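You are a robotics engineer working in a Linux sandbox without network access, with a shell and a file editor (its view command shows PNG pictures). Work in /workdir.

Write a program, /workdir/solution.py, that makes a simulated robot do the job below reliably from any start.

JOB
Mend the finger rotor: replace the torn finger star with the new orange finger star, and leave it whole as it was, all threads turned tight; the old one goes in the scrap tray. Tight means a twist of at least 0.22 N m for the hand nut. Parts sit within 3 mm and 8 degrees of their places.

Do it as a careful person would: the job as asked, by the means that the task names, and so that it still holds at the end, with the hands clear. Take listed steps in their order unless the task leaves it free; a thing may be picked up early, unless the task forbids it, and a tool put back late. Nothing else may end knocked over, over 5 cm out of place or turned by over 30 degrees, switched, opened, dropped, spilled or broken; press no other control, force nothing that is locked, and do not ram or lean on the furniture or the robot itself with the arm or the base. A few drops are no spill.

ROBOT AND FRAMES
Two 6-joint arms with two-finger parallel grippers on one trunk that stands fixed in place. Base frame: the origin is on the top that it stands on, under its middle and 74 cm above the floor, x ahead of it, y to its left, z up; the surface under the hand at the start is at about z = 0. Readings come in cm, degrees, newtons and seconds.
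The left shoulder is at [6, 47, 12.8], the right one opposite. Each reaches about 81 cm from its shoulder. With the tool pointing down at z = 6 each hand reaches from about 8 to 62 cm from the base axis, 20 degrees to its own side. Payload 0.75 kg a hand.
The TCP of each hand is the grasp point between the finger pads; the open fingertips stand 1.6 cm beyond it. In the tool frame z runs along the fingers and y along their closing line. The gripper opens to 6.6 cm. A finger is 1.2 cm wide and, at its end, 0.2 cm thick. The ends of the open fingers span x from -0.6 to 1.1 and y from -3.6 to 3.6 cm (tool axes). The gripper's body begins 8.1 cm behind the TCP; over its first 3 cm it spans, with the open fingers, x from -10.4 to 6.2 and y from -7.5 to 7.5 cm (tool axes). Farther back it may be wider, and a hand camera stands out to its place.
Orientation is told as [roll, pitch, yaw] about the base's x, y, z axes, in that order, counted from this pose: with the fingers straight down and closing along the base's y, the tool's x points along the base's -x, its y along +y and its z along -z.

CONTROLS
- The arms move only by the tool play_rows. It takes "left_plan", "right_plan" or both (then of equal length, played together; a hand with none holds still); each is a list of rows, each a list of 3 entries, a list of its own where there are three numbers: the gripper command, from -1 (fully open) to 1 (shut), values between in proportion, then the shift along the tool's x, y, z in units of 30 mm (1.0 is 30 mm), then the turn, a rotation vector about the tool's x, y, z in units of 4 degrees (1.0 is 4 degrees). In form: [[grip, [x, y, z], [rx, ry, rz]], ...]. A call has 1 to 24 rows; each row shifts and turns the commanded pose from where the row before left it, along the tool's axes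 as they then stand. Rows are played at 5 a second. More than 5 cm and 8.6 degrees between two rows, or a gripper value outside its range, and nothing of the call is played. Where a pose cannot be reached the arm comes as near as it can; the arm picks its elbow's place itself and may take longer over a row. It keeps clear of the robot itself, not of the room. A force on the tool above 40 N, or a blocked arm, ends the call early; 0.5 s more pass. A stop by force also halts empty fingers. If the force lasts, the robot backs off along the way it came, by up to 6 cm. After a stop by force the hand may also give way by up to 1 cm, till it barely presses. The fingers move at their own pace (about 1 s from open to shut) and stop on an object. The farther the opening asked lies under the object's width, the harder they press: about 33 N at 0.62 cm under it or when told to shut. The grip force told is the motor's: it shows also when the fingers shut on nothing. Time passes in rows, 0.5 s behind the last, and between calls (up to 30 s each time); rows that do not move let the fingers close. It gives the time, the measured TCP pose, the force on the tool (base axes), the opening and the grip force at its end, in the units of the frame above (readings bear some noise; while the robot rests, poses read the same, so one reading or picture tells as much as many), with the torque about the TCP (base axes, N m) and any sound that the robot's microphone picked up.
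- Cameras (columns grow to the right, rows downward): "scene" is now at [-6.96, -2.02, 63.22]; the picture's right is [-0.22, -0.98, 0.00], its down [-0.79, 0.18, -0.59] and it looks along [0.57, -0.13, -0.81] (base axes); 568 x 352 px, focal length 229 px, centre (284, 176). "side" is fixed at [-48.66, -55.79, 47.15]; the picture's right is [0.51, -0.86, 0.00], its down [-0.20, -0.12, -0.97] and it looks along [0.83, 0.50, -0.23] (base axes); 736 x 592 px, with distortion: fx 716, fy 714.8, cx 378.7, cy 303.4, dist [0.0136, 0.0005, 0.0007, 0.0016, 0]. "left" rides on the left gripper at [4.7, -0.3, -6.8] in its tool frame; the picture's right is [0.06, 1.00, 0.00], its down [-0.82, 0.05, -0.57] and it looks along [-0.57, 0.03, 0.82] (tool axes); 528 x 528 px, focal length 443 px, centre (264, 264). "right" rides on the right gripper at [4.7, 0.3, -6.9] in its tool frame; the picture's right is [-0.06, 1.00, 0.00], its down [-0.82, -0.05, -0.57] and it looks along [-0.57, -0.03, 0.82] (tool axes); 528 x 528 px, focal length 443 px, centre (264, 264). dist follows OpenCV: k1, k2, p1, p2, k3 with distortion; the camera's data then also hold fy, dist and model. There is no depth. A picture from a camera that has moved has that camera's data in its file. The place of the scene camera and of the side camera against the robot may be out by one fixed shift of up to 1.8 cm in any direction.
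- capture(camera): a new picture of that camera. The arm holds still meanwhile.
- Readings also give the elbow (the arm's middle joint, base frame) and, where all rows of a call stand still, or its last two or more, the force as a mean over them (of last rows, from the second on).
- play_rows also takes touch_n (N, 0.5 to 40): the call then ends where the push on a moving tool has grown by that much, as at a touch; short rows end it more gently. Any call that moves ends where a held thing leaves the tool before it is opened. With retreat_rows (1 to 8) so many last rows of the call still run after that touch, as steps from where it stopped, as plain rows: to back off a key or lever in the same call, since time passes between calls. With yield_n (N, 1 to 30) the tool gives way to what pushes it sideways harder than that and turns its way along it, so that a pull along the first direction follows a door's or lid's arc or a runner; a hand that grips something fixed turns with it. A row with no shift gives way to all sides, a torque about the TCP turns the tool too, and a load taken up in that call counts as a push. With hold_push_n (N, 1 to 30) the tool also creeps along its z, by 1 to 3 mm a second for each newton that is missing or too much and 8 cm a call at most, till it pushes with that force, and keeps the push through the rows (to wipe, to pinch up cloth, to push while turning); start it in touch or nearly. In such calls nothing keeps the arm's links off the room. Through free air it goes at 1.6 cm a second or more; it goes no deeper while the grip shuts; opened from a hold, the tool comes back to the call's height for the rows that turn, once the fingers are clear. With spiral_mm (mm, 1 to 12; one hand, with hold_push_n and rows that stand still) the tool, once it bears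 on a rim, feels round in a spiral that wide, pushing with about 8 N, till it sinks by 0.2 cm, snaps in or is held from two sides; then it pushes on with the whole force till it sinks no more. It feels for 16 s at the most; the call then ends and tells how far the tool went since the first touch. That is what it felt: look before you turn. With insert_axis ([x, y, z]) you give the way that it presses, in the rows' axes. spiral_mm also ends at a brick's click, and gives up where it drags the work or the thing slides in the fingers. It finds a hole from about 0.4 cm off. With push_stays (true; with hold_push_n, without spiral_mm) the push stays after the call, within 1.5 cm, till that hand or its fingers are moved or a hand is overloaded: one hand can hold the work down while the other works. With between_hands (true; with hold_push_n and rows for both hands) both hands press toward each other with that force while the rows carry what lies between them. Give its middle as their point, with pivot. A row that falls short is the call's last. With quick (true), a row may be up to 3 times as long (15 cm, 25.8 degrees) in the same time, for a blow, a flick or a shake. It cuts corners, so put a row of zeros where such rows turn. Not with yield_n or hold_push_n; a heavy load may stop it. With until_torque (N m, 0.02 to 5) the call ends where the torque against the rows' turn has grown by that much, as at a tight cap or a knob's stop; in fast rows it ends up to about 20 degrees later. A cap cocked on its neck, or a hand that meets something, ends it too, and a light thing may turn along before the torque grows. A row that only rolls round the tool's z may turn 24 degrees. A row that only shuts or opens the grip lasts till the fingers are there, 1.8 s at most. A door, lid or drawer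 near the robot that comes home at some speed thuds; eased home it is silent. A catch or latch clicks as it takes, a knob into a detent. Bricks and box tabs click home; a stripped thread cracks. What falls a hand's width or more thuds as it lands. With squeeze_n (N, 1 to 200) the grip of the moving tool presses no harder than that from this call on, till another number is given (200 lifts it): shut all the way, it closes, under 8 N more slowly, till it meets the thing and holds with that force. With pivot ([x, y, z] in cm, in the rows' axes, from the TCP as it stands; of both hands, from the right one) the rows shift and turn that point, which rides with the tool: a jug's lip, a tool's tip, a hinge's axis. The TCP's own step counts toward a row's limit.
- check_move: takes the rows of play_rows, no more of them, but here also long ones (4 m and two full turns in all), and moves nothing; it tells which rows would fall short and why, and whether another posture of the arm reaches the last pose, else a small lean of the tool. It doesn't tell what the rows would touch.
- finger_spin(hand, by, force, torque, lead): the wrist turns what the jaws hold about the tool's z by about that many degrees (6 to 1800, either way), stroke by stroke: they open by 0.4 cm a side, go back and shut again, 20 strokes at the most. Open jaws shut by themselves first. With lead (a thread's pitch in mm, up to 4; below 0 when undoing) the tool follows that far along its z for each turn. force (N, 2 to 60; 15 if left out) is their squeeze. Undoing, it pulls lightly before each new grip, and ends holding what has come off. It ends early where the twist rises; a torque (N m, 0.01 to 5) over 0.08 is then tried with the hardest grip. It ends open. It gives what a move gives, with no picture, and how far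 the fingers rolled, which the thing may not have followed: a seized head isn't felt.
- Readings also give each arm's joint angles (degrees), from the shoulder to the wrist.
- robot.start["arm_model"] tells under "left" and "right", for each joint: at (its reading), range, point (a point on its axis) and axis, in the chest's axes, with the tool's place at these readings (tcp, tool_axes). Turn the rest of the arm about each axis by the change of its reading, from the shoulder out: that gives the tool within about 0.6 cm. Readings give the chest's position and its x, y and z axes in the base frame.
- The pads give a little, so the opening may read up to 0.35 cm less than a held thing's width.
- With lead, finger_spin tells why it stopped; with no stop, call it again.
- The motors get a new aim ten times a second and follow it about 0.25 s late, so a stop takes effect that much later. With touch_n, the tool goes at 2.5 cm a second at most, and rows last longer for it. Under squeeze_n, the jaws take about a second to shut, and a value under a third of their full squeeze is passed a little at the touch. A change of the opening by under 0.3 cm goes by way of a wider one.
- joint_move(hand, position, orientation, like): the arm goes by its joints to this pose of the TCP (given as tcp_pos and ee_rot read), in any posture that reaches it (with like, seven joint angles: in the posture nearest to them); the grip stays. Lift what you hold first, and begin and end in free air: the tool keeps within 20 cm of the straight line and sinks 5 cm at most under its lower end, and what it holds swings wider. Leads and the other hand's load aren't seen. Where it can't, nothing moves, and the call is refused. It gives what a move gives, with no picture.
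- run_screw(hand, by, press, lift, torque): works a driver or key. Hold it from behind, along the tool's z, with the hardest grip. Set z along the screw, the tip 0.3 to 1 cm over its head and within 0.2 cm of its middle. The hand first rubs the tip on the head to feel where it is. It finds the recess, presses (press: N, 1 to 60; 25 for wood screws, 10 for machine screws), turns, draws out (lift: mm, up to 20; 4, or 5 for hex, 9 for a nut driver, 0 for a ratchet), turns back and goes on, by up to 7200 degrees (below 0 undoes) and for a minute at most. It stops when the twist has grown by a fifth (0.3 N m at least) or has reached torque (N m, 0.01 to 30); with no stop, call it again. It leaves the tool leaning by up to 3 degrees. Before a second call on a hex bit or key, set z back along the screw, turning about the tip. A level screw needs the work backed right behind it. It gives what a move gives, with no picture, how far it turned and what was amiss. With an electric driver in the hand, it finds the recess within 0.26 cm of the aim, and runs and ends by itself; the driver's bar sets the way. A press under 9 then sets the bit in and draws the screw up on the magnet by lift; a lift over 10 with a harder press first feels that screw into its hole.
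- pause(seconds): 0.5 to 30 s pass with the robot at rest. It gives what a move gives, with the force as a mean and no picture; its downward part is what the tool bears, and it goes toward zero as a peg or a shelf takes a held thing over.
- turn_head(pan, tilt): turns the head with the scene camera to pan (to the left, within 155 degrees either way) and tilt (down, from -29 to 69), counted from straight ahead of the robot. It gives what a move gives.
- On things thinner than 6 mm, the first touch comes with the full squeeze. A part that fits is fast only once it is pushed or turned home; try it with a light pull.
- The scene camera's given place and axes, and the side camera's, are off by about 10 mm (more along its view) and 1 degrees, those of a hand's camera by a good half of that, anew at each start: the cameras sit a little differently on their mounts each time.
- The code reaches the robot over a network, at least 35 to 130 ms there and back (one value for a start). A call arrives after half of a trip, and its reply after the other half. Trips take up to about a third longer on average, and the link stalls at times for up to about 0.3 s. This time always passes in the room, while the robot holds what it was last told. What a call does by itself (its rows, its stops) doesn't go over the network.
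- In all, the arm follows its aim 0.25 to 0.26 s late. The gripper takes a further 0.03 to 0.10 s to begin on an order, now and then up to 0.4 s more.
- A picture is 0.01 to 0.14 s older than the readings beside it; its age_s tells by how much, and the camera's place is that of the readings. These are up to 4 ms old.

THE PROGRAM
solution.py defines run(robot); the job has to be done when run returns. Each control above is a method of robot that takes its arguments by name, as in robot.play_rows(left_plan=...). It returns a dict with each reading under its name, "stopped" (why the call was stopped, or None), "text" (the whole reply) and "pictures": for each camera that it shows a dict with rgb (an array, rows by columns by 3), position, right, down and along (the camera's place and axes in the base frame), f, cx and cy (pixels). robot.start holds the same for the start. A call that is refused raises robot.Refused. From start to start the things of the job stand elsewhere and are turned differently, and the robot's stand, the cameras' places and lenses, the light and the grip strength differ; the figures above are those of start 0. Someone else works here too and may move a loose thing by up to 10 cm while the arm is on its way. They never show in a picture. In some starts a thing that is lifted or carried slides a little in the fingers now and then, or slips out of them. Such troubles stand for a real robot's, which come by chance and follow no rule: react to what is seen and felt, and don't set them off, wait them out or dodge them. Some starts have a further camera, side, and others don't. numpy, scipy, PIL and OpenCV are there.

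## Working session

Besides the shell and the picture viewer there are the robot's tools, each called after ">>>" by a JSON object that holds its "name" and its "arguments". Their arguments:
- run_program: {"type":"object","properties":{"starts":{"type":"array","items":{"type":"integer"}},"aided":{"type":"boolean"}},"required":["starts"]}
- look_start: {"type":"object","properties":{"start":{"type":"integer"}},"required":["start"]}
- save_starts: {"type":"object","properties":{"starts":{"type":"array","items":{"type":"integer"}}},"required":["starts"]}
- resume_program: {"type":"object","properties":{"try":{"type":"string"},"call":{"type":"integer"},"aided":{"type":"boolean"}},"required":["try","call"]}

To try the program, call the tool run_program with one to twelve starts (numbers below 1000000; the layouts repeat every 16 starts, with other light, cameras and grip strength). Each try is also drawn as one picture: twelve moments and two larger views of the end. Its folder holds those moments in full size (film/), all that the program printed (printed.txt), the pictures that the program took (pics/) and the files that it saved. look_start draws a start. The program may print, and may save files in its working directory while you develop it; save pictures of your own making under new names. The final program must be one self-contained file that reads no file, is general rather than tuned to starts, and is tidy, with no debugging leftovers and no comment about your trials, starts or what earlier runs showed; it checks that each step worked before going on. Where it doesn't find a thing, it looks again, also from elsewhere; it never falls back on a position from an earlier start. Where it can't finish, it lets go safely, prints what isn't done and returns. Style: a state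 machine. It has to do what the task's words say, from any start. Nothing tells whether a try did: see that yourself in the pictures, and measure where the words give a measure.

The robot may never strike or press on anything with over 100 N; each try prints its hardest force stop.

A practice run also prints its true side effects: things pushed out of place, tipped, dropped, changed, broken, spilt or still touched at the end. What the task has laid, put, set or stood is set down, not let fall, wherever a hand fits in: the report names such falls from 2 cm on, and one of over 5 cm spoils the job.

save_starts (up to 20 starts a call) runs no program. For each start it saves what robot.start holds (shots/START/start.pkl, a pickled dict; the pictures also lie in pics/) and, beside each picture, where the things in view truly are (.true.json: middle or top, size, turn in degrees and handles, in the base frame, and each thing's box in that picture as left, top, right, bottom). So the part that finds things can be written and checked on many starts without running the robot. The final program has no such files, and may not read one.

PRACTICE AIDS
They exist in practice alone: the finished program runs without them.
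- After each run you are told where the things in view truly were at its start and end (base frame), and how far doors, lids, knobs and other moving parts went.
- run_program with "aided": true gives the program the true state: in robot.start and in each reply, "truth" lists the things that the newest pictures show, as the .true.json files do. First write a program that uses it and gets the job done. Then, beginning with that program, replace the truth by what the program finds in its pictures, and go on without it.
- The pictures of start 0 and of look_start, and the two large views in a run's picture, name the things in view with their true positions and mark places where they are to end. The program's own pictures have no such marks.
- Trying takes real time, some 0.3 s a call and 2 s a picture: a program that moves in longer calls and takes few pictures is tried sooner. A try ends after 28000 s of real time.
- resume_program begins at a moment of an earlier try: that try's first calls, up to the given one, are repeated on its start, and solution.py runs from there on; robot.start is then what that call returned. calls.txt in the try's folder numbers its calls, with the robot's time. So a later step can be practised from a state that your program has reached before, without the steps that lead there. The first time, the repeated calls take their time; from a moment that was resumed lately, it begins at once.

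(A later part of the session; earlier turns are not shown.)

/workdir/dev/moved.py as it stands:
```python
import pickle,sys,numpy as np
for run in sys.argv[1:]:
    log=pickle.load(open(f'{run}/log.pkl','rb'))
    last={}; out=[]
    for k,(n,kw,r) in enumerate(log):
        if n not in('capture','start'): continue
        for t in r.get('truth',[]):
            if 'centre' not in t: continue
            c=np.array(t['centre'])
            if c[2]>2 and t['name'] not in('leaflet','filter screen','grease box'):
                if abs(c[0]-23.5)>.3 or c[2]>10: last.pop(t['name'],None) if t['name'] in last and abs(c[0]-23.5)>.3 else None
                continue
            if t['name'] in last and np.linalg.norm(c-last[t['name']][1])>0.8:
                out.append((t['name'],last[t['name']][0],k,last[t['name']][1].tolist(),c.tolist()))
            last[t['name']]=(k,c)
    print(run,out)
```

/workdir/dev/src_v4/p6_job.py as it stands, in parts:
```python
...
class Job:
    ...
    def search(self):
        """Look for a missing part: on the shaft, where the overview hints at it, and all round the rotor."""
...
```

>>> {"name": "run_program", "arguments": {"starts": [202,226,217,218,236,222,206,227,211,213], "aided": true}}

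```text
start 202: the program ran to its end; ended at 621 s after 389 calls; force stops 0; side effects: none; picture: runs/018_start202/film.png
truly, at the start (base frame, cm): orange finger star middle [23.5, 5.0, 4.2], turned -90.0 degrees; spacer middle [23.5, 5.0, 6.2], turned -90.0 degrees; green finger star middle [23.5, 5.0, 8.2], turned -90.0 degrees; spacer middle [23.5, 5.0, 10.2], turned -90.0 degrees; orange finger star middle [37.2, 1.2, 1.2], turned -134.0 degrees; spacer middle [23.5, 5.0, 14.2], turned -90.0 degrees; green finger star middle [23.5, 5.0, 16.2], turned -90.0 degrees; pressure ring middle [23.5, 5.0, 17.9], turned -90.0 degrees; hand nut middle [23.5, 5.0, 19.5], turned -90.0 degrees; torn finger star middle [23.5, 5.0, 12.2], turned -90.0 degrees; rotor scrap top [29.0, -35.0, 0.4], turned -90.0 degrees; scrap tray middle [29.0, -35.0, 1.8], turned -90.0 degrees; leaflet middle [61.0, -30.5, 13.3], turned -88.0 degrees
truly, at the end (base frame, cm): orange finger star middle [23.5, 5.0, 4.2], turned -90.0 degrees; spacer middle [23.5, 5.0, 6.2], turned -90.0 degrees; green finger star middle [23.5, 5.0, 8.2], turned -90.0 degrees; spacer middle [23.5, 5.0, 10.2], turned -90.0 degrees; orange finger star middle [23.5, 5.0, 12.2], turned 151.0 degrees; spacer middle [23.5, 5.0, 14.2], turned -146.0 degrees; green finger star middle [23.5, 5.0, 16.2], turned -90.0 degrees; pressure ring middle [23.5, 5.0, 17.9], turned -159.0 degrees; hand nut middle [23.5, 5.0, 19.5], turned -13.0 degrees; torn finger star middle [28.5, -35.4, 1.6], turned -165.0 degrees; rotor scrap top [29.0, -35.0, 0.4], turned -90.0 degrees; filter screen middle [44.5, -55.0, 2.9], turned -98.0 degrees; scrap tray middle [29.0, -35.0, 1.8], turned -90.0 degrees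; leaflet middle [61.0, -30.5, 13.3], turned -88.0 degrees; grease box middle [65.0, 49.0, 3.5], turned -84.0 degrees
The rotor is mended, its nut is tight and the torn star lies in the scrap tray.

start 226: the program ran to its end; ended at 196 s after 133 calls; force stops 0; side effects: rotor ring is still touched; picture: runs/018_start226/film.png
truly, at the start (base frame, cm): orange finger star middle [23.5, 5.0, 4.2], turned -90.0 degrees; spacer middle [23.5, 5.0, 6.2], turned -90.0 degrees; green finger star middle [23.5, 5.0, 8.2], turned -90.0 degrees; spacer middle [23.5, 5.0, 10.2], turned -90.0 degrees; orange finger star middle [23.0, -13.6, 1.2], turned 165.0 degrees; spacer middle [23.5, 5.0, 14.2], turned -90.0 degrees; green finger star middle [23.5, 5.0, 16.2], turned -90.0 degrees; pressure ring middle [23.5, 5.0, 17.9], turned -90.0 degrees; hand nut middle [23.5, 5.0, 19.5], turned -90.0 degrees; torn finger star middle [23.5, 5.0, 12.2], turned -90.0 degrees; rotor scrap top [29.0, -35.0, 0.4], turned -90.0 degrees; leaflet middle [52.8, -22.4, 13.3], turned -89.0 degrees; scrap tray middle [29.0, -35.0, 1.8], turned -90.0 degrees
truly, at the end (base frame, cm): orange finger star middle [23.5, 5.0, 4.2], turned -90.0 degrees; spacer middle [23.5, 5.0, 6.2], turned -90.0 degrees; green finger star middle [23.5, 5.0, 8.2], turned -90.0 degrees; spacer middle [23.5, 5.0, 10.2], turned -90.0 degrees; orange finger star middle [23.0, -13.6, 1.2], turned 165.0 degrees; spacer middle [23.5, 5.0, 14.2], turned -90.0 degrees; green finger star middle [23.5, 5.0, 16.2], turned -90.0 degrees; pressure ring middle [29.8, 47.1, 26.8], turned -60.0 degrees; hand nut middle [23.3, 23.1, 1.2], turned 15.0 degrees; torn finger star middle [23.5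, 5.0, 12.2], turned -90.0 degrees; rotor scrap top [29.0, -35.0, 0.4], turned -90.0 degrees; scrap tray middle [29.0, -35.0, 1.8], turned -90.0 degrees; filter screen middle [44.5, -55.0, 2.9], turned -98.0 degrees; leaflet middle [52.8, -22.4, 13.3], turned -89.0 degrees; grease box middle [65.0, 49.0, 3.5], turned -84.0 degrees
park: there is no free place for the pressure ring
park: there is no free place for the pressure ring
park: there is no free place for the pressure ring
park: there is no free place for the pressure ring
park: there is no free place for the pressure ring
park: there is no free place for the pressure ring
park: there is no free place for the pressure ring
park: there is no free place for the pressure ring
park: there is no free place for the pressure ring
park: there is no free place for the pressure ring
park: there is no free place for the pressure ring
park: there is no free place for the pressure ring
park: there is no free place for the pressure ring
park: there is no free place for the pressure ring
park: there is no free place for the pressure ring
Not done: the new star is not on the rotor; the pressure ring is not on the rotor; the hand nut is not on the rotor; the torn star is not in the scrap tray; the hand nut has not been turned tight

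start 217: the program ran to its end; ended at 615 s after 410 calls; force stops 0; side effects: none; picture: runs/018_start217/film.png
truly, at the start (base frame, cm): orange finger star middle [23.5, 5.0, 4.2], turned -90.0 degrees; spacer middle [23.5, 5.0, 6.2], turned -90.0 degrees; green finger star middle [23.5, 5.0, 8.2], turned -90.0 degrees; spacer middle [23.5, 5.0, 10.2], turned -90.0 degrees; orange finger star middle [33.5, -6.4, 1.2], turned -112.0 degrees; spacer middle [23.5, 5.0, 14.2], turned -90.0 degrees; green finger star middle [23.5, 5.0, 16.2], turned -90.0 degrees; pressure ring middle [23.5, 5.0, 17.9], turned -90.0 degrees; hand nut middle [23.5, 5.0, 19.5], turned -90.0 degrees; torn finger star middle [23.5, 5.0, 12.2], turned -90.0 degrees; rotor scrap top [29.0, -35.0, 0.4], turned -90.0 degrees; scrap tray middle [29.0, -35.0, 1.8], turned -90.0 degrees; leaflet middle [57.3, -23.0, 13.3], turned -94.0 degrees
truly, at the end (base frame, cm): orange finger star middle [23.5, 5.0, 4.2], turned -90.0 degrees; spacer middle [23.5, 5.0, 6.2], turned -90.0 degrees; green finger star middle [23.5, 5.0, 8.2], turned -90.0 degrees; spacer middle [23.5, 5.0, 10.2], turned -90.0 degrees; orange finger star middle [23.5, 5.0, 12.2], turned 30.0 degrees; spacer middle [23.5, 5.0, 14.2], turned -147.0 degrees; green finger star middle [23.5, 5.0, 16.2], turned -90.0 degrees; pressure ring middle [23.5, 5.1, 17.9], turned -155.0 degrees; hand nut middle [23.5, 5.0, 19.5], turned -72.0 degrees; torn finger star middle [28.8, -35.2, 1.6], turned -166.0 degrees; rotor scrap top [29.0, -35.0, 0.4], turned -90.0 degrees; scrap tray middle [29.0, -35.0, 1.8], turned -90.0 degrees; filter screen middle [44.5, -55.0, 2.9], turned -98.0 degrees; leaflet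 middle [57.3, -23.0, 13.3], turned -94.0 degrees; grease box middle [65.0, 49.0, 3.5], turned -84.0 degrees
The rotor is mended, its nut is tight and the torn star lies in the scrap tray.

start 218: the program ran to its end; ended at 513 s after 360 calls; force stops 0; side effects: rotor ring is still touched; picture: runs/018_start218/film.png
truly, at the start (base frame, cm): orange finger star middle [23.5, 5.0, 4.2], turned -90.0 degrees; spacer middle [23.5, 5.0, 6.2], turned -90.0 degrees; green finger star middle [23.5, 5.0, 8.2], turned -90.0 degrees; spacer middle [23.5, 5.0, 10.2], turned -90.0 degrees; orange finger star middle [37.2, 1.2, 1.2], turned -134.0 degrees; spacer middle [23.5, 5.0, 14.2], turned -90.0 degrees; green finger star middle [23.5, 5.0, 16.2], turned -90.0 degrees; pressure ring middle [23.5, 5.0, 17.9], turned -90.0 degrees; hand nut middle [23.5, 5.0, 19.5], turned -90.0 degrees; torn finger star middle [23.5, 5.0, 12.2], turned -90.0 degrees; rotor scrap top [29.0, -35.0, 0.4], turned -90.0 degrees; scrap tray middle [29.0, -35.0, 1.8], turned -90.0 degrees
truly, at the end (base frame, cm): orange finger star middle [23.5, 5.0, 4.2], turned -90.0 degrees; spacer middle [23.5, 5.0, 6.2], turned -90.0 degrees; green finger star middle [23.5, 5.0, 8.2], turned -90.0 degrees; spacer middle [23.5, 5.0, 10.2], turned -90.0 degrees; orange finger star middle [23.5, 5.0, 12.2], turned 150.0 degrees; spacer middle [23.5, 4.9, 14.2], turned -149.0 degrees; green finger star middle [23.5, 5.0, 16.2], turned -90.0 degrees; pressure ring middle [31.0, 47.3, 26.4], turned 153.0 degrees; hand nut middle [21.6, 24.3, 1.2], turned 44.0 degrees; torn finger star middle [28.5, -35.4, 1.6], turned -165.0 degrees; rotor scrap top [29.0, -35.0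, 0.4], turned -90.0 degrees; filter screen middle [44.5, -55.0, 2.9], turned -98.0 degrees; scrap tray middle [29.0, -35.0, 1.8], turned -90.0 degrees; leaflet middle [61.0, -30.5, 13.3], turned -88.0 degrees; grease box middle [65.0, 49.0, 3.5], turned -84.0 degrees
mount: the left arm was stopped in row 8 (left hand): the held thing left the tool; the commanded pose is now the measured one
park: there is no free place for the pressure ring
park: there is no free place for the pressure ring
park: there is no free place for the pressure ring
park: there is no free place for the pressure ring
park: there is no free place for the pressure ring
park: there is no free place for the pressure ring
park: there is no free place for the pressure ring
park: there is no free place for the pressure ring
park: there is no free place for the pressure ring
park: there is no free place for the pressure ring
park: there is no free place for the pressure ring
park: there is no free place for the pressure ring
park: there is no free place for the pressure ring
park: there is no free place for the pressure ring
Not done: the pressure ring is not on the rotor; the hand nut is not on the rotor; the hand nut has not been turned tight

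start 236: the program ran to its end; ended at 602 s after 390 calls; force stops 0; side effects: none; picture: runs/018_start236/film.png
truly, at the start (base frame, cm): orange finger star middle [23.5, 5.0, 4.2], turned -90.0 degrees; spacer middle [23.5, 5.0, 6.2], turned -90.0 degrees; green finger star middle [23.5, 5.0, 8.2], turned -90.0 degrees; spacer middle [23.5, 5.0, 10.2], turned -90.0 degrees; orange finger star middle [35.6, -7.5, 1.2], turned -180.0 degrees; spacer middle [23.5, 5.0, 14.2], turned -90.0 degrees; green finger star middle [23.5, 5.0, 16.2], turned -90.0 degrees; pressure ring middle [23.5, 5.0, 17.9], turned -90.0 degrees; hand nut middle [23.5, 5.0, 19.5], turned -90.0 degrees; torn finger star middle [23.5, 5.0, 12.2], turned -90.0 degrees; rotor scrap top [29.0, -35.0, 0.4], turned -90.0 degrees; leaflet middle [55.1, -22.3, 13.3], turned -91.0 degrees; scrap tray middle [29.0, -35.0, 1.8], turned -90.0 degrees
truly, at the end (base frame, cm): orange finger star middle [23.5, 5.0, 4.2], turned -90.0 degrees; spacer middle [23.5, 5.0, 6.2], turned -90.0 degrees; green finger star middle [23.5, 5.0, 8.2], turned -90.0 degrees; spacer middle [23.5, 5.0, 10.2], turned -90.0 degrees; orange finger star middle [23.5, 4.9, 12.2], turned -150.0 degrees; spacer middle [23.5, 5.1, 14.2], turned -165.0 degrees; green finger star middle [23.5, 5.0, 16.2], turned -90.0 degrees; pressure ring middle [23.6, 5.1, 17.9], turned -161.0 degrees; hand nut middle [23.5, 5.0, 19.5], turned -13.0 degrees; torn finger star middle [29.1, -35.2, 1.6], turned -150.0 degrees; rotor scrap top [29.0, -35.0, 0.4], turned -90.0 degrees; filter screen middle [44.5, -55.0, 2.9], turned -98.0 degrees; scrap tray middle [29.0, -35.0, 1.8], turned -90.0 degrees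; leaflet middle [55.1, -22.3, 13.3], turned -91.0 degrees; grease box middle [65.0, 49.0, 3.5], turned -84.0 degrees
The rotor is mended, its nut is tight and the torn star lies in the scrap tray.

start 222: the program ran to its end; ended at 651 s after 415 calls; force stops 0; side effects: none; picture: runs/018_start222/film.png
truly, at the start (base frame, cm): orange finger star middle [23.5, 5.0, 4.2], turned -90.0 degrees; spacer middle [23.5, 5.0, 6.2], turned -90.0 degrees; green finger star middle [23.5, 5.0, 8.2], turned -90.0 degrees; spacer middle [23.5, 5.0, 10.2], turned -90.0 degrees; orange finger star middle [16.6, -13.3, 1.2], turned -79.0 degrees; spacer middle [23.5, 5.0, 14.2], turned -90.0 degrees; green finger star middle [23.5, 5.0, 16.2], turned -90.0 degrees; pressure ring middle [23.5, 5.0, 17.9], turned -90.0 degrees; hand nut middle [23.5, 5.0, 19.5], turned -90.0 degrees; torn finger star middle [23.5, 5.0, 12.2], turned -90.0 degrees; rotor scrap top [29.0, -35.0, 0.4], turned -90.0 degrees; scrap tray middle [29.0, -35.0, 1.8], turned -90.0 degrees; leaflet middle [56.1, -29.3, 13.3], turned -82.0 degrees
truly, at the end (base frame, cm): orange finger star middle [23.5, 5.0, 4.2], turned -90.0 degrees; spacer middle [23.5, 5.0, 6.2], turned -90.0 degrees; green finger star middle [23.5, 5.0, 8.2], turned -90.0 degrees; spacer middle [23.5, 5.0, 10.2], turned -90.0 degrees; orange finger star middle [23.5, 5.0, 12.2], turned -30.0 degrees; spacer middle [23.6, 5.0, 14.2], turned -87.0 degrees; green finger star middle [23.5, 5.0, 16.2], turned -90.0 degrees; pressure ring middle [23.6, 4.9, 17.9], turned -156.0 degrees; hand nut middle [23.5, 5.0, 19.5], turned -14.0 degrees; torn finger star middle [28.4, -35.4, 1.6], turned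 -1.0 degrees; rotor scrap top [29.0, -35.0, 0.4], turned -90.0 degrees; scrap tray middle [29.0, -35.0, 1.8], turned -90.0 degrees; filter screen middle [44.5, -55.0, 2.9], turned -98.0 degrees; leaflet middle [56.1, -29.3, 13.3], turned -82.0 degrees; grease box middle [65.0, 49.0, 3.5], turned -84.0 degrees
The rotor is mended, its nut is tight and the torn star lies in the scrap tray.

start 206: the program ran to its end; ended at 625 s after 403 calls; force stops 0; side effects: none; picture: runs/018_start206/film.png
truly, at the start (base frame, cm): orange finger star middle [23.5, 5.0, 4.2], turned -90.0 degrees; spacer middle [23.5, 5.0, 6.2], turned -90.0 degrees; green finger star middle [23.5, 5.0, 8.2], turned -90.0 degrees; spacer middle [23.5, 5.0, 10.2], turned -90.0 degrees; orange finger star middle [16.6, -13.3, 1.2], turned -79.0 degrees; spacer middle [23.5, 5.0, 14.2], turned -90.0 degrees; green finger star middle [23.5, 5.0, 16.2], turned -90.0 degrees; pressure ring middle [23.5, 5.0, 17.9], turned -90.0 degrees; hand nut middle [23.5, 5.0, 19.5], turned -90.0 degrees; torn finger star middle [23.5, 5.0, 12.2], turned -90.0 degrees; rotor scrap top [29.0, -35.0, 0.4], turned -90.0 degrees; scrap tray middle [29.0, -35.0, 1.8], turned -90.0 degrees; leaflet middle [56.1, -29.3, 13.3], turned -82.0 degrees
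truly, at the end (base frame, cm): orange finger star middle [23.5, 5.0, 4.2], turned -90.0 degrees; spacer middle [23.5, 5.0, 6.2], turned -90.0 degrees; green finger star middle [23.5, 5.0, 8.2], turned -90.0 degrees; spacer middle [23.5, 5.0, 10.2], turned -90.0 degrees; orange finger star middle [23.5, 5.0, 12.2], turned -90.0 degrees; spacer middle [23.5, 5.0, 14.2], turned -89.0 degrees; green finger star middle [23.5, 5.0, 16.2], turned -90.0 degrees; pressure ring middle [23.5, 4.9, 17.9], turned -157.0 degrees; hand nut middle [23.5, 5.0, 19.5], turned -12.0 degrees; torn finger star middle [28.9, -35.5, 1.6], turned -165.0 degrees; rotor scrap top [29.0, -35.0, 0.4], turned -90.0 degrees; scrap tray middle [29.0, -35.0, 1.8], turned -90.0 degrees; filter screen middle [44.5, -55.0, 2.9], turned -98.0 degrees; leaflet middle [56.1, -29.3, 13.3], turned -82.0 degrees; grease box middle [65.0, 49.0, 3.5], turned -84.0 degrees
The rotor is mended, its nut is tight and the torn star lies in the scrap tray.

start 227: the program ran to its end; ended at 613 s after 393 calls; force stops 0; side effects: none; picture: runs/018_start227/film.png
truly, at the start (base frame, cm): orange finger star middle [23.5, 0.0, 4.2], turned -90.0 degrees; spacer middle [23.5, 0.0, 6.2], turned -90.0 degrees; green finger star middle [23.5, 0.0, 8.2], turned -90.0 degrees; spacer middle [23.5, 0.0, 10.2], turned -90.0 degrees; orange finger star middle [34.9, -6.8, 1.2], turned 69.0 degrees; spacer middle [23.5, 0.0, 14.2], turned -90.0 degrees; green finger star middle [23.5, 0.0, 16.2], turned -90.0 degrees; pressure ring middle [23.5, 0.0, 17.9], turned -90.0 degrees; hand nut middle [23.5, 0.0, 19.5], turned -90.0 degrees; torn finger star middle [23.5, 0.0, 12.2], turned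 -90.0 degrees; rotor scrap top [29.0, -40.0, 0.4], turned -90.0 degrees; scrap tray middle [29.0, -40.0, 1.8], turned -90.0 degrees
truly, at the end (base frame, cm): orange finger star middle [23.5, 0.0, 4.2], turned -90.0 degrees; spacer middle [23.5, 0.0, 6.2], turned -90.0 degrees; green finger star middle [23.5, 0.0, 8.2], turned -90.0 degrees; spacer middle [23.5, 0.0, 10.2], turned -90.0 degrees; orange finger star middle [23.5, 0.0, 12.2], turned 90.0 degrees; spacer middle [23.5, 0.1, 14.2], turned -115.0 degrees; green finger star middle [23.5, 0.0, 16.2], turned -90.0 degrees; pressure ring middle [23.5, 0.0, 17.9], turned -97.0 degrees; hand nut middle [23.5, 0.0, 19.5], turned -13.0 degrees; torn finger star middle [29.0, -40.3, 1.6], turned 150.0 degrees; rotor scrap top [29.0, -40.0, 0.4], turned -90.0 degrees; scrap tray middle [29.0, -40.0, 1.8], turned -90.0 degrees; filter screen middle [44.5, -60.0, 2.9], turned -98.0 degrees; leaflet middle [63.0, -33.2, 13.3], turned -89.0 degrees; grease box middle [65.0, 44.0, 3.5], turned -84.0 degrees
The rotor is mended, its nut is tight and the torn star lies in the scrap tray.

start 211: the program ran to its end; ended at 647 s after 421 calls; force stops 0; side effects: none; picture: runs/018_start211/film.png
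truly, at the start (base frame, cm): orange finger star middle [23.5, 0.0, 4.2], turned -90.0 degrees; spacer middle [23.5, 0.0, 6.2], turned -90.0 degrees; green finger star middle [23.5, 0.0, 8.2], turned -90.0 degrees; spacer middle [23.5, 0.0, 10.2], turned -90.0 degrees; orange finger star middle [34.9, -6.8, 1.2], turned 69.0 degrees; spacer middle [23.5, 0.0, 14.2], turned -90.0 degrees; green finger star middle [23.5, 0.0, 16.2], turned -90.0 degrees; pressure ring middle [23.5, 0.0, 17.9], turned -90.0 degrees; hand nut middle [23.5, 0.0, 19.5], turned -90.0 degrees; torn finger star middle [23.5, 0.0, 12.2], turned -90.0 degrees; rotor scrap top [29.0, -40.0, 0.4], turned -90.0 degrees; scrap tray middle [29.0, -40.0, 1.8], turned -90.0 degrees
truly, at the end (base frame, cm): orange finger star middle [23.5, 0.0, 4.2], turned -90.0 degrees; spacer middle [23.5, 0.0, 6.2], turned -90.0 degrees; green finger star middle [23.5, 0.0, 8.2], turned -90.0 degrees; spacer middle [23.5, 0.0, 10.2], turned -90.0 degrees; orange finger star middle [23.5, 0.0, 12.2], turned 30.0 degrees; spacer middle [23.5, 0.1, 14.2], turned -118.0 degrees; green finger star middle [23.5, 0.0, 16.2], turned -90.0 degrees; pressure ring middle [23.5, 0.0, 17.9], turned -87.0 degrees; hand nut middle [23.5, 0.0, 19.5], turned -12.0 degrees; torn finger star middle [29.3, -40.6, 1.6], turned -166.0 degrees; rotor scrap top [29.0, -40.0, 0.4], turned -90.0 degrees; scrap tray middle [29.0, -40.0, 1.8], turned -90.0 degrees; filter screen middle [44.5, -60.0, 2.9], turned -98.0 degrees; leaflet middle [63.0, -33.2, 13.3], turned -89.0 degrees; grease box middle [65.0, 44.0, 3.5], turned -84.0 degrees
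The rotor is mended, its nut is tight and the torn star lies in the scrap tray.

start 213: the program ran to its end; ended at 657 s after 421 calls; force stops 0; side effects: none; picture: runs/018_start213/film.png
truly, at the start (base frame, cm): orange finger star middle [23.5, 5.0, 4.2], turned -90.0 degrees; spacer middle [23.5, 5.0, 6.2], turned -90.0 degrees; green finger star middle [23.5, 5.0, 8.2], turned -90.0 degrees; spacer middle [23.5, 5.0, 10.2], turned -90.0 degrees; orange finger star middle [20.9, -10.4, 1.2], turned 76.0 degrees; spacer middle [23.5, 5.0, 14.2], turned -90.0 degrees; green finger star middle [23.5, 5.0, 16.2], turned -90.0 degrees; pressure ring middle [23.5, 5.0, 17.9], turned -90.0 degrees; hand nut middle [23.5, 5.0, 19.5], turned -90.0 degrees; torn finger star middle [23.5, 5.0, 12.2], turned -90.0 degrees; rotor scrap top [29.0, -35.0, 0.4], turned -90.0 degrees; leaflet middle [56.8, -22.7, 13.3], turned -75.0 degrees; scrap tray middle [29.0, -35.0, 1.8], turned -90.0 degrees
truly, at the end (base frame, cm): orange finger star middle [23.5, 5.0, 4.2], turned -90.0 degrees; spacer middle [23.5, 5.0, 6.2], turned -90.0 degrees; green finger star middle [23.5, 5.0, 8.2], turned -90.0 degrees; spacer middle [23.5, 5.0, 10.2], turned -90.0 degrees; orange finger star middle [23.5, 5.0, 12.2], turned 150.0 degrees; spacer middle [23.5, 5.0, 14.2], turned -85.0 degrees; green finger star middle [23.5, 5.0, 16.2], turned -90.0 degrees; pressure ring middle [23.5, 5.0, 17.9], turned -163.0 degrees; hand nut middle [23.5, 5.0, 19.5], turned -13.0 degrees; torn finger star middle [28.7, -35.4, 1.6], turned 60.0 degrees; rotor scrap top [29.0, -35.0, 0.4], turned -90.0 degrees; scrap tray middle [29.0, -35.0, 1.8], turned -90.0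 degrees; filter screen middle [44.5, -55.0, 2.9], turned -98.0 degrees; leaflet middle [56.8, -22.7, 13.3], turned -75.0 degrees; grease box middle [65.0, 49.0, 3.5], turned -84.0 degrees
The rotor is mended, its nut is tight and the torn star lies in the scrap tray.
```

```bash
cd /workdir; sed -n '/STATE take_off pressure ring/,$p' runs/018_start226/notes.txt | cut -c1-260 | head -30; echo; grep -n 'STATE\|TROUBLE' runs/018_start218/notes.txt | grep -B3 -A3 'held thing' | cut -c1-200; awk '/STATE pick_up pressure ring/{f=1} f' runs/018_start218/notes.txt | cut -c1-260 | head -48
```

```text
[95] STATE take_off pressure ring left
[96]    .  l 1  t 164.7 [23.64, 23.23, 8.51] [2.6, -1.0, -6.0] F [1.0, 0.4, -4.5] T [-0.02, -0.07, -0.01] w 6.6 0.1  
[97]    .  l 3  t 165.9 [23.61, 23.26, 11.6] [2.5, -1.1, -5.9] F [0.3, -0.4, -6.6] T [-0.18, -0.21, -0.03] w 6.6 0.1  
[98]    .  l 9  t 168.2 [23.68, 5.38, 24.14] [1.6, 0.6, -31.9] F [-4.6, 12.4, -7.6] T [-0.23, -0.14, 0.0] w 6.6 0.1  
[99] on shaft pressure ring q 0.89 77 [ 0.05 -0.03 17.44  0.16  0.17  0.06]
[99] rotor q 0.90 392 [ 0.05 -0.03  0.02  0.08  0.07  0.02]
[100]    .  l 6  t 170.2 [24.08, 5.47, 19.74] [1.5, 0.6, -32.4] F [4.1, -11.3, 3.8] T [0.25, 0.14, 0.02] w 6.6 0.0  
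[101]    .  l 2  t 171.1 [24.01, 5.46, 19.32] [1.4, 0.8, -32.4] F [4.2, -11.2, 3.0] T [0.24, 0.07, 0.0] w 6.6 0.2  
[102]    .  l 1  t 172.3 [23.88, 5.41, 19.04] [1.0, 0.9, -32.4] F [5.3, -12.5, 4.0] T [0.26, 0.06, 0.02] w 4.46 32.3  
[103]    .  l 6  t 174.0 [23.84, 5.39, 22.53] [1.0, 1.2, -32.4] F [-6.7, 11.6, -5.7] T [-0.23, -0.16, 0.04] w 4.46 32.4  
[104] in hand pressure ring ['0.95'] 75 [ 0.04  0.   -0.01  0.14  0.34  0.06] sits [-0.06  0.05  1.67] 0.6 [([23.5, 5.0, 21.4], -90.0, 0)]
[104] STATE deliver pressure ring left
[104] STATE park pressure ring left
[104] TROUBLE there is no free place for the pressure ring
[104] STATE recover pressure ring left
[105]    .  l 3  t 175.4 [23.88, 5.34, 24.38] [1.0, 1.2, -32.4] F [-5.7, 12.3, -7.5] T [-0.26, -0.17, -0.01] w 4.46 32.2  
[106] in hand pressure ring ['0.89'] 71 [ 0.   -0.   -0.   -0.01  0.08  0.  ] sits [-0.06  0.05  1.67] 0.6 [([23.5, 4.9, 23.2], -90.0, 0)]
[106] STATE deliver pressure ring left
[106] STATE park pressure ring left
[106] TROUBLE there is no free place for the pressure ring
[106] STATE recover pressure ring left
[107]    .  l 2  t 176.7 [23.9, 5.29, 24.35] [1.0, 1.2, -32.4] F [-6.0, 11.7, -6.9] T [-0.18, -0.15, 0.03] w 4.46 31.6  
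[108] in hand pressure ring ['0.89'] 71 [ 0.   -0.   -0.   -0.07  0.01  0.  ] sits [-0.06  0.05  1.67] 0.5 [([23.5, 4.9, 23.2], -90.0, 0)]
[108] STATE deliver pressure ring left
[108] STATE park pressure ring left
[108] TROUBLE there is no free place for the pressure ring
[108] STATE recover pressure ring left
[109]    .  l 2  t 177.9 [23.88, 5.3, 24.43] [1.1, 1.6, -32.3] F [-4.7, 9.5, -5.0] T [-0.22, -0.12, 0.02] w 4.46 32.0  
[110] in hand pressure ring ['0.90'] 72 [-0.    0.    0.    0.1   0.02  0.01] sits [-0.06  0.05  1.67] 0.6 [([23.5, 4.9, 23.2], -90.0, 1)]
[110] STATE deliver pressure ring left

358:[275] STATE pick_up pressure ring left
370:[285] STATE deliver pressure ring left
371:[285] STATE mount pressure ring left
374:[287] TROUBLE the left arm was stopped in row 8 (left hand): the held thing left the tool; the commanded pose is now the measured one
375:[287] STATE recover pressure ring left
380:[292] STATE choose pressure ring left
381:[292] STATE search pressure ring left
[275] STATE pick_up pressure ring left
[275] grip left rated 2.9 lean 0
[276]    .  l 1  t 411.0 [23.03, 4.4, 24.05] [1.4, -0.1, -58.0] F [-3.5, 11.0, -6.6] T [-0.06, 0.03, 0.03] w 6.59 0.1  
[277]    .  l 10  t 413.6 [35.29, 19.72, 10.74] [0.6, -1.0, -28.4] F [0.2, -2.0, 3.7] T [0.23, 0.13, -0.01] w 6.59 0.1  
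[278]    .  l 3  t 414.8 [35.43, 19.87, 7.26] [0.8, -1.1, -28.9] F [0.9, -2.0, 3.6] T [0.14, 0.22, 0.05] w 6.59 0.1  
[279] on table pressure ring ['0.96/86', '0.96/86', '0.05/5'] [35.   20.11  0.08  0.03 -0.21 -0.08] [([35.4, 20.2, 0.5], -94.0, 0)]
[280]    .  l 4  t 416.5 [35.42, 19.81, 4.37] [0.6, -1.1, -28.6] F [2.2, -1.4, 4.7] T [0.21, 0.18, -0.05] w 6.59 0.1  
[281] on table pressure ring ['0.99/89', '0.99/89'] [35.01 20.12  0.08 -0.03 -0.08 -0.89] [([35.4, 20.2, 0.5], -94.0, 0)]
[282]    .  l 4  t 418.1 [35.48, 19.85, 1.86] [0.9, -1.0, -29.5] F [1.8, -1.7, 3.5] T [0.13, 0.19, 0.05] w 6.59 0.1  
[283]    .  l 1  t 419.4 [35.39, 19.81, 1.83] [0.6, -0.9, -30.0] F [0.1, -1.6, 7.6] T [0.22, 0.11, 0.01] w 4.39 30.2  
[284]    .  l 5  t 421.0 [35.35, 19.92, 5.85] [0.8, -1.1, -29.6] F [-0.7, 1.8, -7.5] T [-0.21, -0.14, 0.0] w 4.39 29.6  
[285] in hand pressure ring ['0.77'] 60 [ 0.02  0.01 -0.   -0.07 -0.21  0.03] sits [-0.01  0.04  1.91] 0.4 [([35.3, 20.3, 4.5], -95.0, 0)]
[285] STATE deliver pressure ring left
[285] STATE mount pressure ring left
[286]    .  l 4  t 422.5 [35.34, 19.94, 10.28] [0.8, -1.2, -29.5] F [-0.3, 0.4, -6.9] T [-0.19, -0.19, 0.01] w 4.39 30.1  
[287]    .  l 14  t 424.7 [30.14, 12.72, 19.35] [1.5, -0.1, -56.9] F [4.5, -7.1, 4.0] T [0.19, 0.11, -0.02] w 3.49 0.0 STOP stopped in row 8 (left hand): the held thing left the tool; the commanded pose is now the measured one ['heard: thud']
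[287] TROUBLE the left arm was stopped in row 8 (left hand): the held thing left the tool; the commanded pose is now the measured one
[287] STATE recover pressure ring left
[288]    .  l 1  t 425.9 [30.14, 12.81, 19.26] [1.6, 0.0, -56.5] F [4.7, -6.6, 3.6] T [0.14, 0.21, -0.02] w 6.59 0.0  
[289]    .  l 2  t 426.9 [30.13, 12.82, 19.25] [1.6, 0.0, -56.5] F [4.5, -6.0, 2.8] T [0.14, 0.16, -0.02] w 6.59 0.0  
[290]    .  l 13  t 430.1 [30.46, 47.36, 27.94] [0.8, -0.6, 2.1] F [-6.3, -0.6, -6.5] T [-0.04, -0.17, 0.01] w 6.59 0.0  
[292] look over [ 28.4  -35.48  -0.01   0.01   0.    -0.77] [ 51.4 -32.    0.    0.    0.    0. ] 48
[292] STATE choose pressure ring left
[292] STATE search pressure ring left
[294] look over [ 28.4  -35.48  -0.01   0.01   0.    -0.78] [ 51.4 -32.    0.    0.    0.    0. ] 48
[294] search [array([25.4, 21.2]), array([29.79, 13.12]), array([ 58.4, -28.2]), array([ 54.4, -37.6]), array([ 63.8, -34.2]), array([35.  ,  4.88]), array([29.02, 15.29]), array([17.02, 15.31]), array([11.  ,  4.94]), array([16.97, -5.47]), array([28.97, -5.5
[295]    .  l 9  t 436.6 [21.8, 26.46, 13.97] [1.1, -0.8, -51.9] F [1.8, -0.5, 5.2] T [0.18, 0.15, 0.02] w 6.59 0.0  
[296] on table pressure ring ['0.93/89', '0.92/88', '0.10/8'] [25.33 21.15  0.   -0.03  0.04  0.03] [([25.8, 21.2, 0.5], -33.0, 0)]
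[296] STATE choose pressure ring left
[296] STATE pick_up pressure ring left
[296] grip left rated -7.6 lean 15
[297]    .  l 1  t 437.8 [21.78, 26.47, 13.93] [1.1, -0.8, -51.9] F [0.5, -0.4, 4.3] T [0.2, 0.17, 0.04] w 6.59 0.2  
[298]    .  l 20  t 442.5 [26.17, 20.87, 10.81] [-0.7, -13.8, -178.5] F [-6.0, 5.5, -1.7] T [0.02, -0.08, -0.01] w 6.59 0.1  
[299]    .  l 3  t 443.7 [26.23, 21.02, 6.97] [-0.5, -13.7, -178.7] F [1.9, -2.0, 3.3] T [0.18, 0.12, -0.03] w 6.59 0.1  
[300] on table pressure ring ['0.99/72', '0.99/72', '0.34/34'] [25.31 21.17  0.08 -0.06 -0.07  0.13] [([25.8, 21.2, 0.5], -33.0, 0)]
[301]    .  l 4  t 445.4 [26.18, 20.94, 4.23] [-0.7, -13.7, -178.5] F [2.3, -1.4, 3.8] T [0.2, 0.13, -0.05] w 6.59 0.1  
[302] on table pressure ring ['0.98/91', '0.98/91', '0.20/17'] [25.32 21.15  0.09 -0.04 -0.17  0.11] [([25.8, 21.2, 0.5], -33.0, 0)]
[303]    .  l 4  t 447.0 [26.04, 21.0, 1.64] [-0.7, -13.7, -178.6] F [2.8, -1.2, 7.7] T [0.01, 0.09, -0.05] w 6.59 0.1  
[304]    .  l 1  t 448.2 [26.02, 20.99, 1.62] [-0.4, -13.8, -178.5] F [3.4, -2.9, 11.0] T [0.29, 0.1, -0.04] w 4.39 30.1  
[305]    .  l 5  t 449.8 [26.01, 20.99, 5.83] [-0.3, -13.7, -178.3] F [-1.2, 1.3, -5.9] T [-0.17, -0.17, 0.05] w 4.39 30.4  
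[306] in hand pressure ring ['1.00'] 80 [-0.28  0.06 -0.01 -0.07 -0.07 -0.  ] sits [-0.1  -0.03  1.88] 15.3 [([25.5, 21.3, 4.7], -27.0, 0)]
[306] STATE deliver pressure ring left
[306] STATE park pressure ring left
[306] TROUBLE there is no free place for the pressure ring
[306] STATE recover pressure ring left
[307]    .  l 4  t 452.2 [26.17, 21.02, 9.02] [-0.5, -13.2, -178.3] F [-0.9, 0.8, -6.5] T [-0.17, -0.16, 0.06] w 4.39 30.2  
[308]    .  l 24  t 457.6 [30.03, 45.24, 26.71] [1.1, 0.1, -11.9] F [0.1, -1.0, -5.5] T [-0.08, -0.19, -0.03] w 4.39 30.5  
[309]    .  l 3  t 458.8 [30.62, 47.27, 27.79] [1.2, -0.2, 1.9] F [-6.3, -0.9, -6.8] T [-0.06, -0.22, -0.05] w 4.39 29.2  
```

```bash
cd /workdir; for f in runs/01[0-9]_*/notes.txt; do grep -n 'left the tool' $f | grep '   \. ' | while read l; do n=${l%%:*}; st=$(head -$n $f | grep STATE | tail -1); echo "$f $st :: $(echo $l | cut -c1-75) $(echo $l | grep -o 'heard.*')"; done; done; echo; grep -H 'TROUBLE' runs/01[2-9]_*/notes.txt | grep -v 'no free place\|left the tool' | cut -c1-150; python3 dev/moved.py runs/018_start* runs/015_start* | cut -c1-300
```

```text
runs/013_start10/notes.txt [254] STATE pick_up pressure ring left :: 319:[264] . l 5 t 400.3 [14.22, 22.37, 6.05] [1.6, 0.4, -148.9] F [-0.5, 0. 
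runs/013_start9/notes.txt [325] STATE pick_up hand nut left :: 407:[334] . l 5 t 494.4 [27.22, 21.08, 6.57] [-1.8, -2.4, -13.5] F [-1.9, 1 
runs/014_start14/notes.txt [319] STATE pick_up pressure ring left :: 425:[328] . l 5 t 494.6 [14.53, 24.1, 6.25] [-2.3, 0.0, -56.8] F [0.6, 0.9, 
runs/018_start218/notes.txt [285] STATE mount pressure ring left :: 373:[287] . l 14 t 424.7 [30.14, 12.72, 19.35] [1.5, -0.1, -56.9] F [4.5, - heard: thud']

runs/013_start1/notes.txt:[172] TROUBLE the right arm was stopped in row 3 (right hand): the force on the tool passed its limit at 46 N (the readings 
runs/013_start11/notes.txt:[259] TROUBLE the green star catches on the shaft
runs/013_start11/notes.txt:[325] TROUBLE the hand nut has not taken its thread
runs/013_start2/notes.txt:[9] TROUBLE the right hand has no free way to [28.2 -3.3 24.5]
runs/013_start5/notes.txt:[335] TROUBLE the hand nut has not taken its thread
runs/013_start9/notes.txt:[200] TROUBLE the new star is not in the jaws
runs/014_start12/notes.txt:[260] TROUBLE the spacer has shifted in the jaws
runs/014_start13/notes.txt:[9] TROUBLE the right hand has no free way to [ 30. -47.  28.]
runs/014_start13/notes.txt:[9] TROUBLE the right hand has no free way to [ 30. -47.  28.]
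runs/014_start13/notes.txt:[9] TROUBLE the right hand has no free way to [ 30. -47.  28.]
runs/014_start13/notes.txt:[9] TROUBLE the right hand has no free way to [ 30. -47.  28.]
runs/014_start13/notes.txt:[9] TROUBLE the right hand has no free way to [ 30. -47.  28.]
runs/014_start13/notes.txt:[9] TROUBLE the right hand has no free way to [ 30. -47.  28.]
runs/014_start13/notes.txt:[9] TROUBLE the right hand has no free way to [ 30. -47.  28.]
runs/014_start13/notes.txt:[9] TROUBLE the right hand has no free way to [ 30. -47.  28.]
runs/014_start13/notes.txt:[9] TROUBLE the right hand has no free way to [ 30. -47.  28.]
runs/014_start13/notes.txt:[9] TROUBLE the right hand has no free way to [ 30. -47.  28.]
runs/014_start13/notes.txt:[9] TROUBLE the right hand has no free way to [ 30. -47.  28.]
runs/014_start13/notes.txt:[9] TROUBLE the right hand has no free way to [ 30. -47.  28.]
runs/014_start13/notes.txt:[9] TROUBLE the right hand has no free way to [ 30. -47.  28.]
runs/014_start13/notes.txt:[9] TROUBLE the right hand has no free way to [ 30. -47.  28.]
runs/014_start13/notes.txt:[9] TROUBLE the right hand has no free way to [ 30. -47.  28.]
runs/014_start17/notes.txt:[119] TROUBLE the green star is not in the jaws
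runs/014_start17/notes.txt:[146] TROUBLE the left arm was stopped in row 10 (left hand): the force on the tool passed its limit at 40 N (the readings 
runs/018_start202 []
runs/018_start206 []
runs/018_start211 []
runs/018_start213 []
runs/018_start217 []
runs/018_start218 [('hand nut', 285, 292, [23.2, 23.2, 1.2], [21.6, 24.3, 1.2])]
runs/018_start222 []
runs/018_start226 []
runs/018_start227 []
runs/018_start236 []
runs/015_start13 []
runs/015_start16 []
runs/015_start17 [('spacer', 253, 257, [11.8, 21.3, 0.8], [17.1, 26.0, 0.8])]
runs/015_start20 []
runs/015_start22 []
runs/015_start23 []
runs/015_start24 []
runs/015_start25 []
```

```bash
cd /workdir; python3 - <<'E'
import re,glob
for f in sorted(glob.glob('runs/01[458]_*/notes.txt')):
    out=[]
    for l in open(f):
        m=re.search(r"\[(\d+)\] in hand (\w+ ?\w*) (\[.*?\]) \d+ \[(.*?)\] sits \[(.*?)\] ([\d.]+)",l)
        if m:
            d=list(map(float,m[4].split())); q=max(map(float,re.findall(r'[\d.]+',m[3])))
            if max(map(abs,d[:3]))>0.3 or max(map(abs,d[3:5]))>3 or q<0.55: out.append('%s %s q%.2f %s'%(m[1],m[2][:6],q,[round(x,1) for x in d[:5]]))
    print(f[5:17],out)
E
```

```text
014_start12/ ['226 new st q0.82 [0.2, -0.1, 0.4, -0.1, -0.2]', '260 spacer q0.43 [0.1, -0.3, 0.1, 1.6, -0.1]', '262 spacer q0.39 [0.2, -0.3, 0.1, 0.9, -0.2]']
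014_start13/ []
014_start14/ ['127 green  q0.86 [-0.0, 0.0, -0.5, 0.9, 1.2]', '180 new st q0.93 [0.1, -0.0, -0.5, -0.5, 0.3]', '202 new st q0.89 [-0.1, 0.0, -0.6, 0.4, -0.3]']
014_start15/ []
014_start17/ []
014_start18/ []
014_start19/ []
014_start21/ ['90 hand n q0.74 [-0.1, -0.0, -0.2, -0.4, 4.1]', '211 new st q0.87 [0.1, 0.2, -1.2, 4.0, -2.3]']
015_start13/ []
015_start16/ []
015_start17/ []
015_start20/ []
015_start22/ []
015_start23/ ['122 green  q0.83 [-0.0, -0.0, -0.4, -0.2, 1.5]', '125 green  q0.89 [-0.0, 0.1, -0.5, 2.6, 1.4]', '161 torn s q0.77 [0.0, 0.1, -0.5, 2.1, -0.2]', '276 green  q0.87 [-0.1, 0.1, -0.7, 2.2, 1.1]', '304 pressu q0.96 [-0.1, 0.1, -0.3, 3.4, 1.8]']
015_start24/ []
015_start25/ ['86 hand n q0.78 [-0.2, -0.0, -0.7, -0.2, 5.3]']
018_start202 []
018_start206 []
018_start211 []
018_start213 ['329 pressu q0.81 [0.3, -0.3, 0.0, 0.2, -0.1]']
018_start217 []
018_start218 []
018_start222 ['228 torn s q0.68 [0.1, 0.1, -0.7, 2.5, -2.8]']
018_start226 []
018_start227 []
018_start236 []
```

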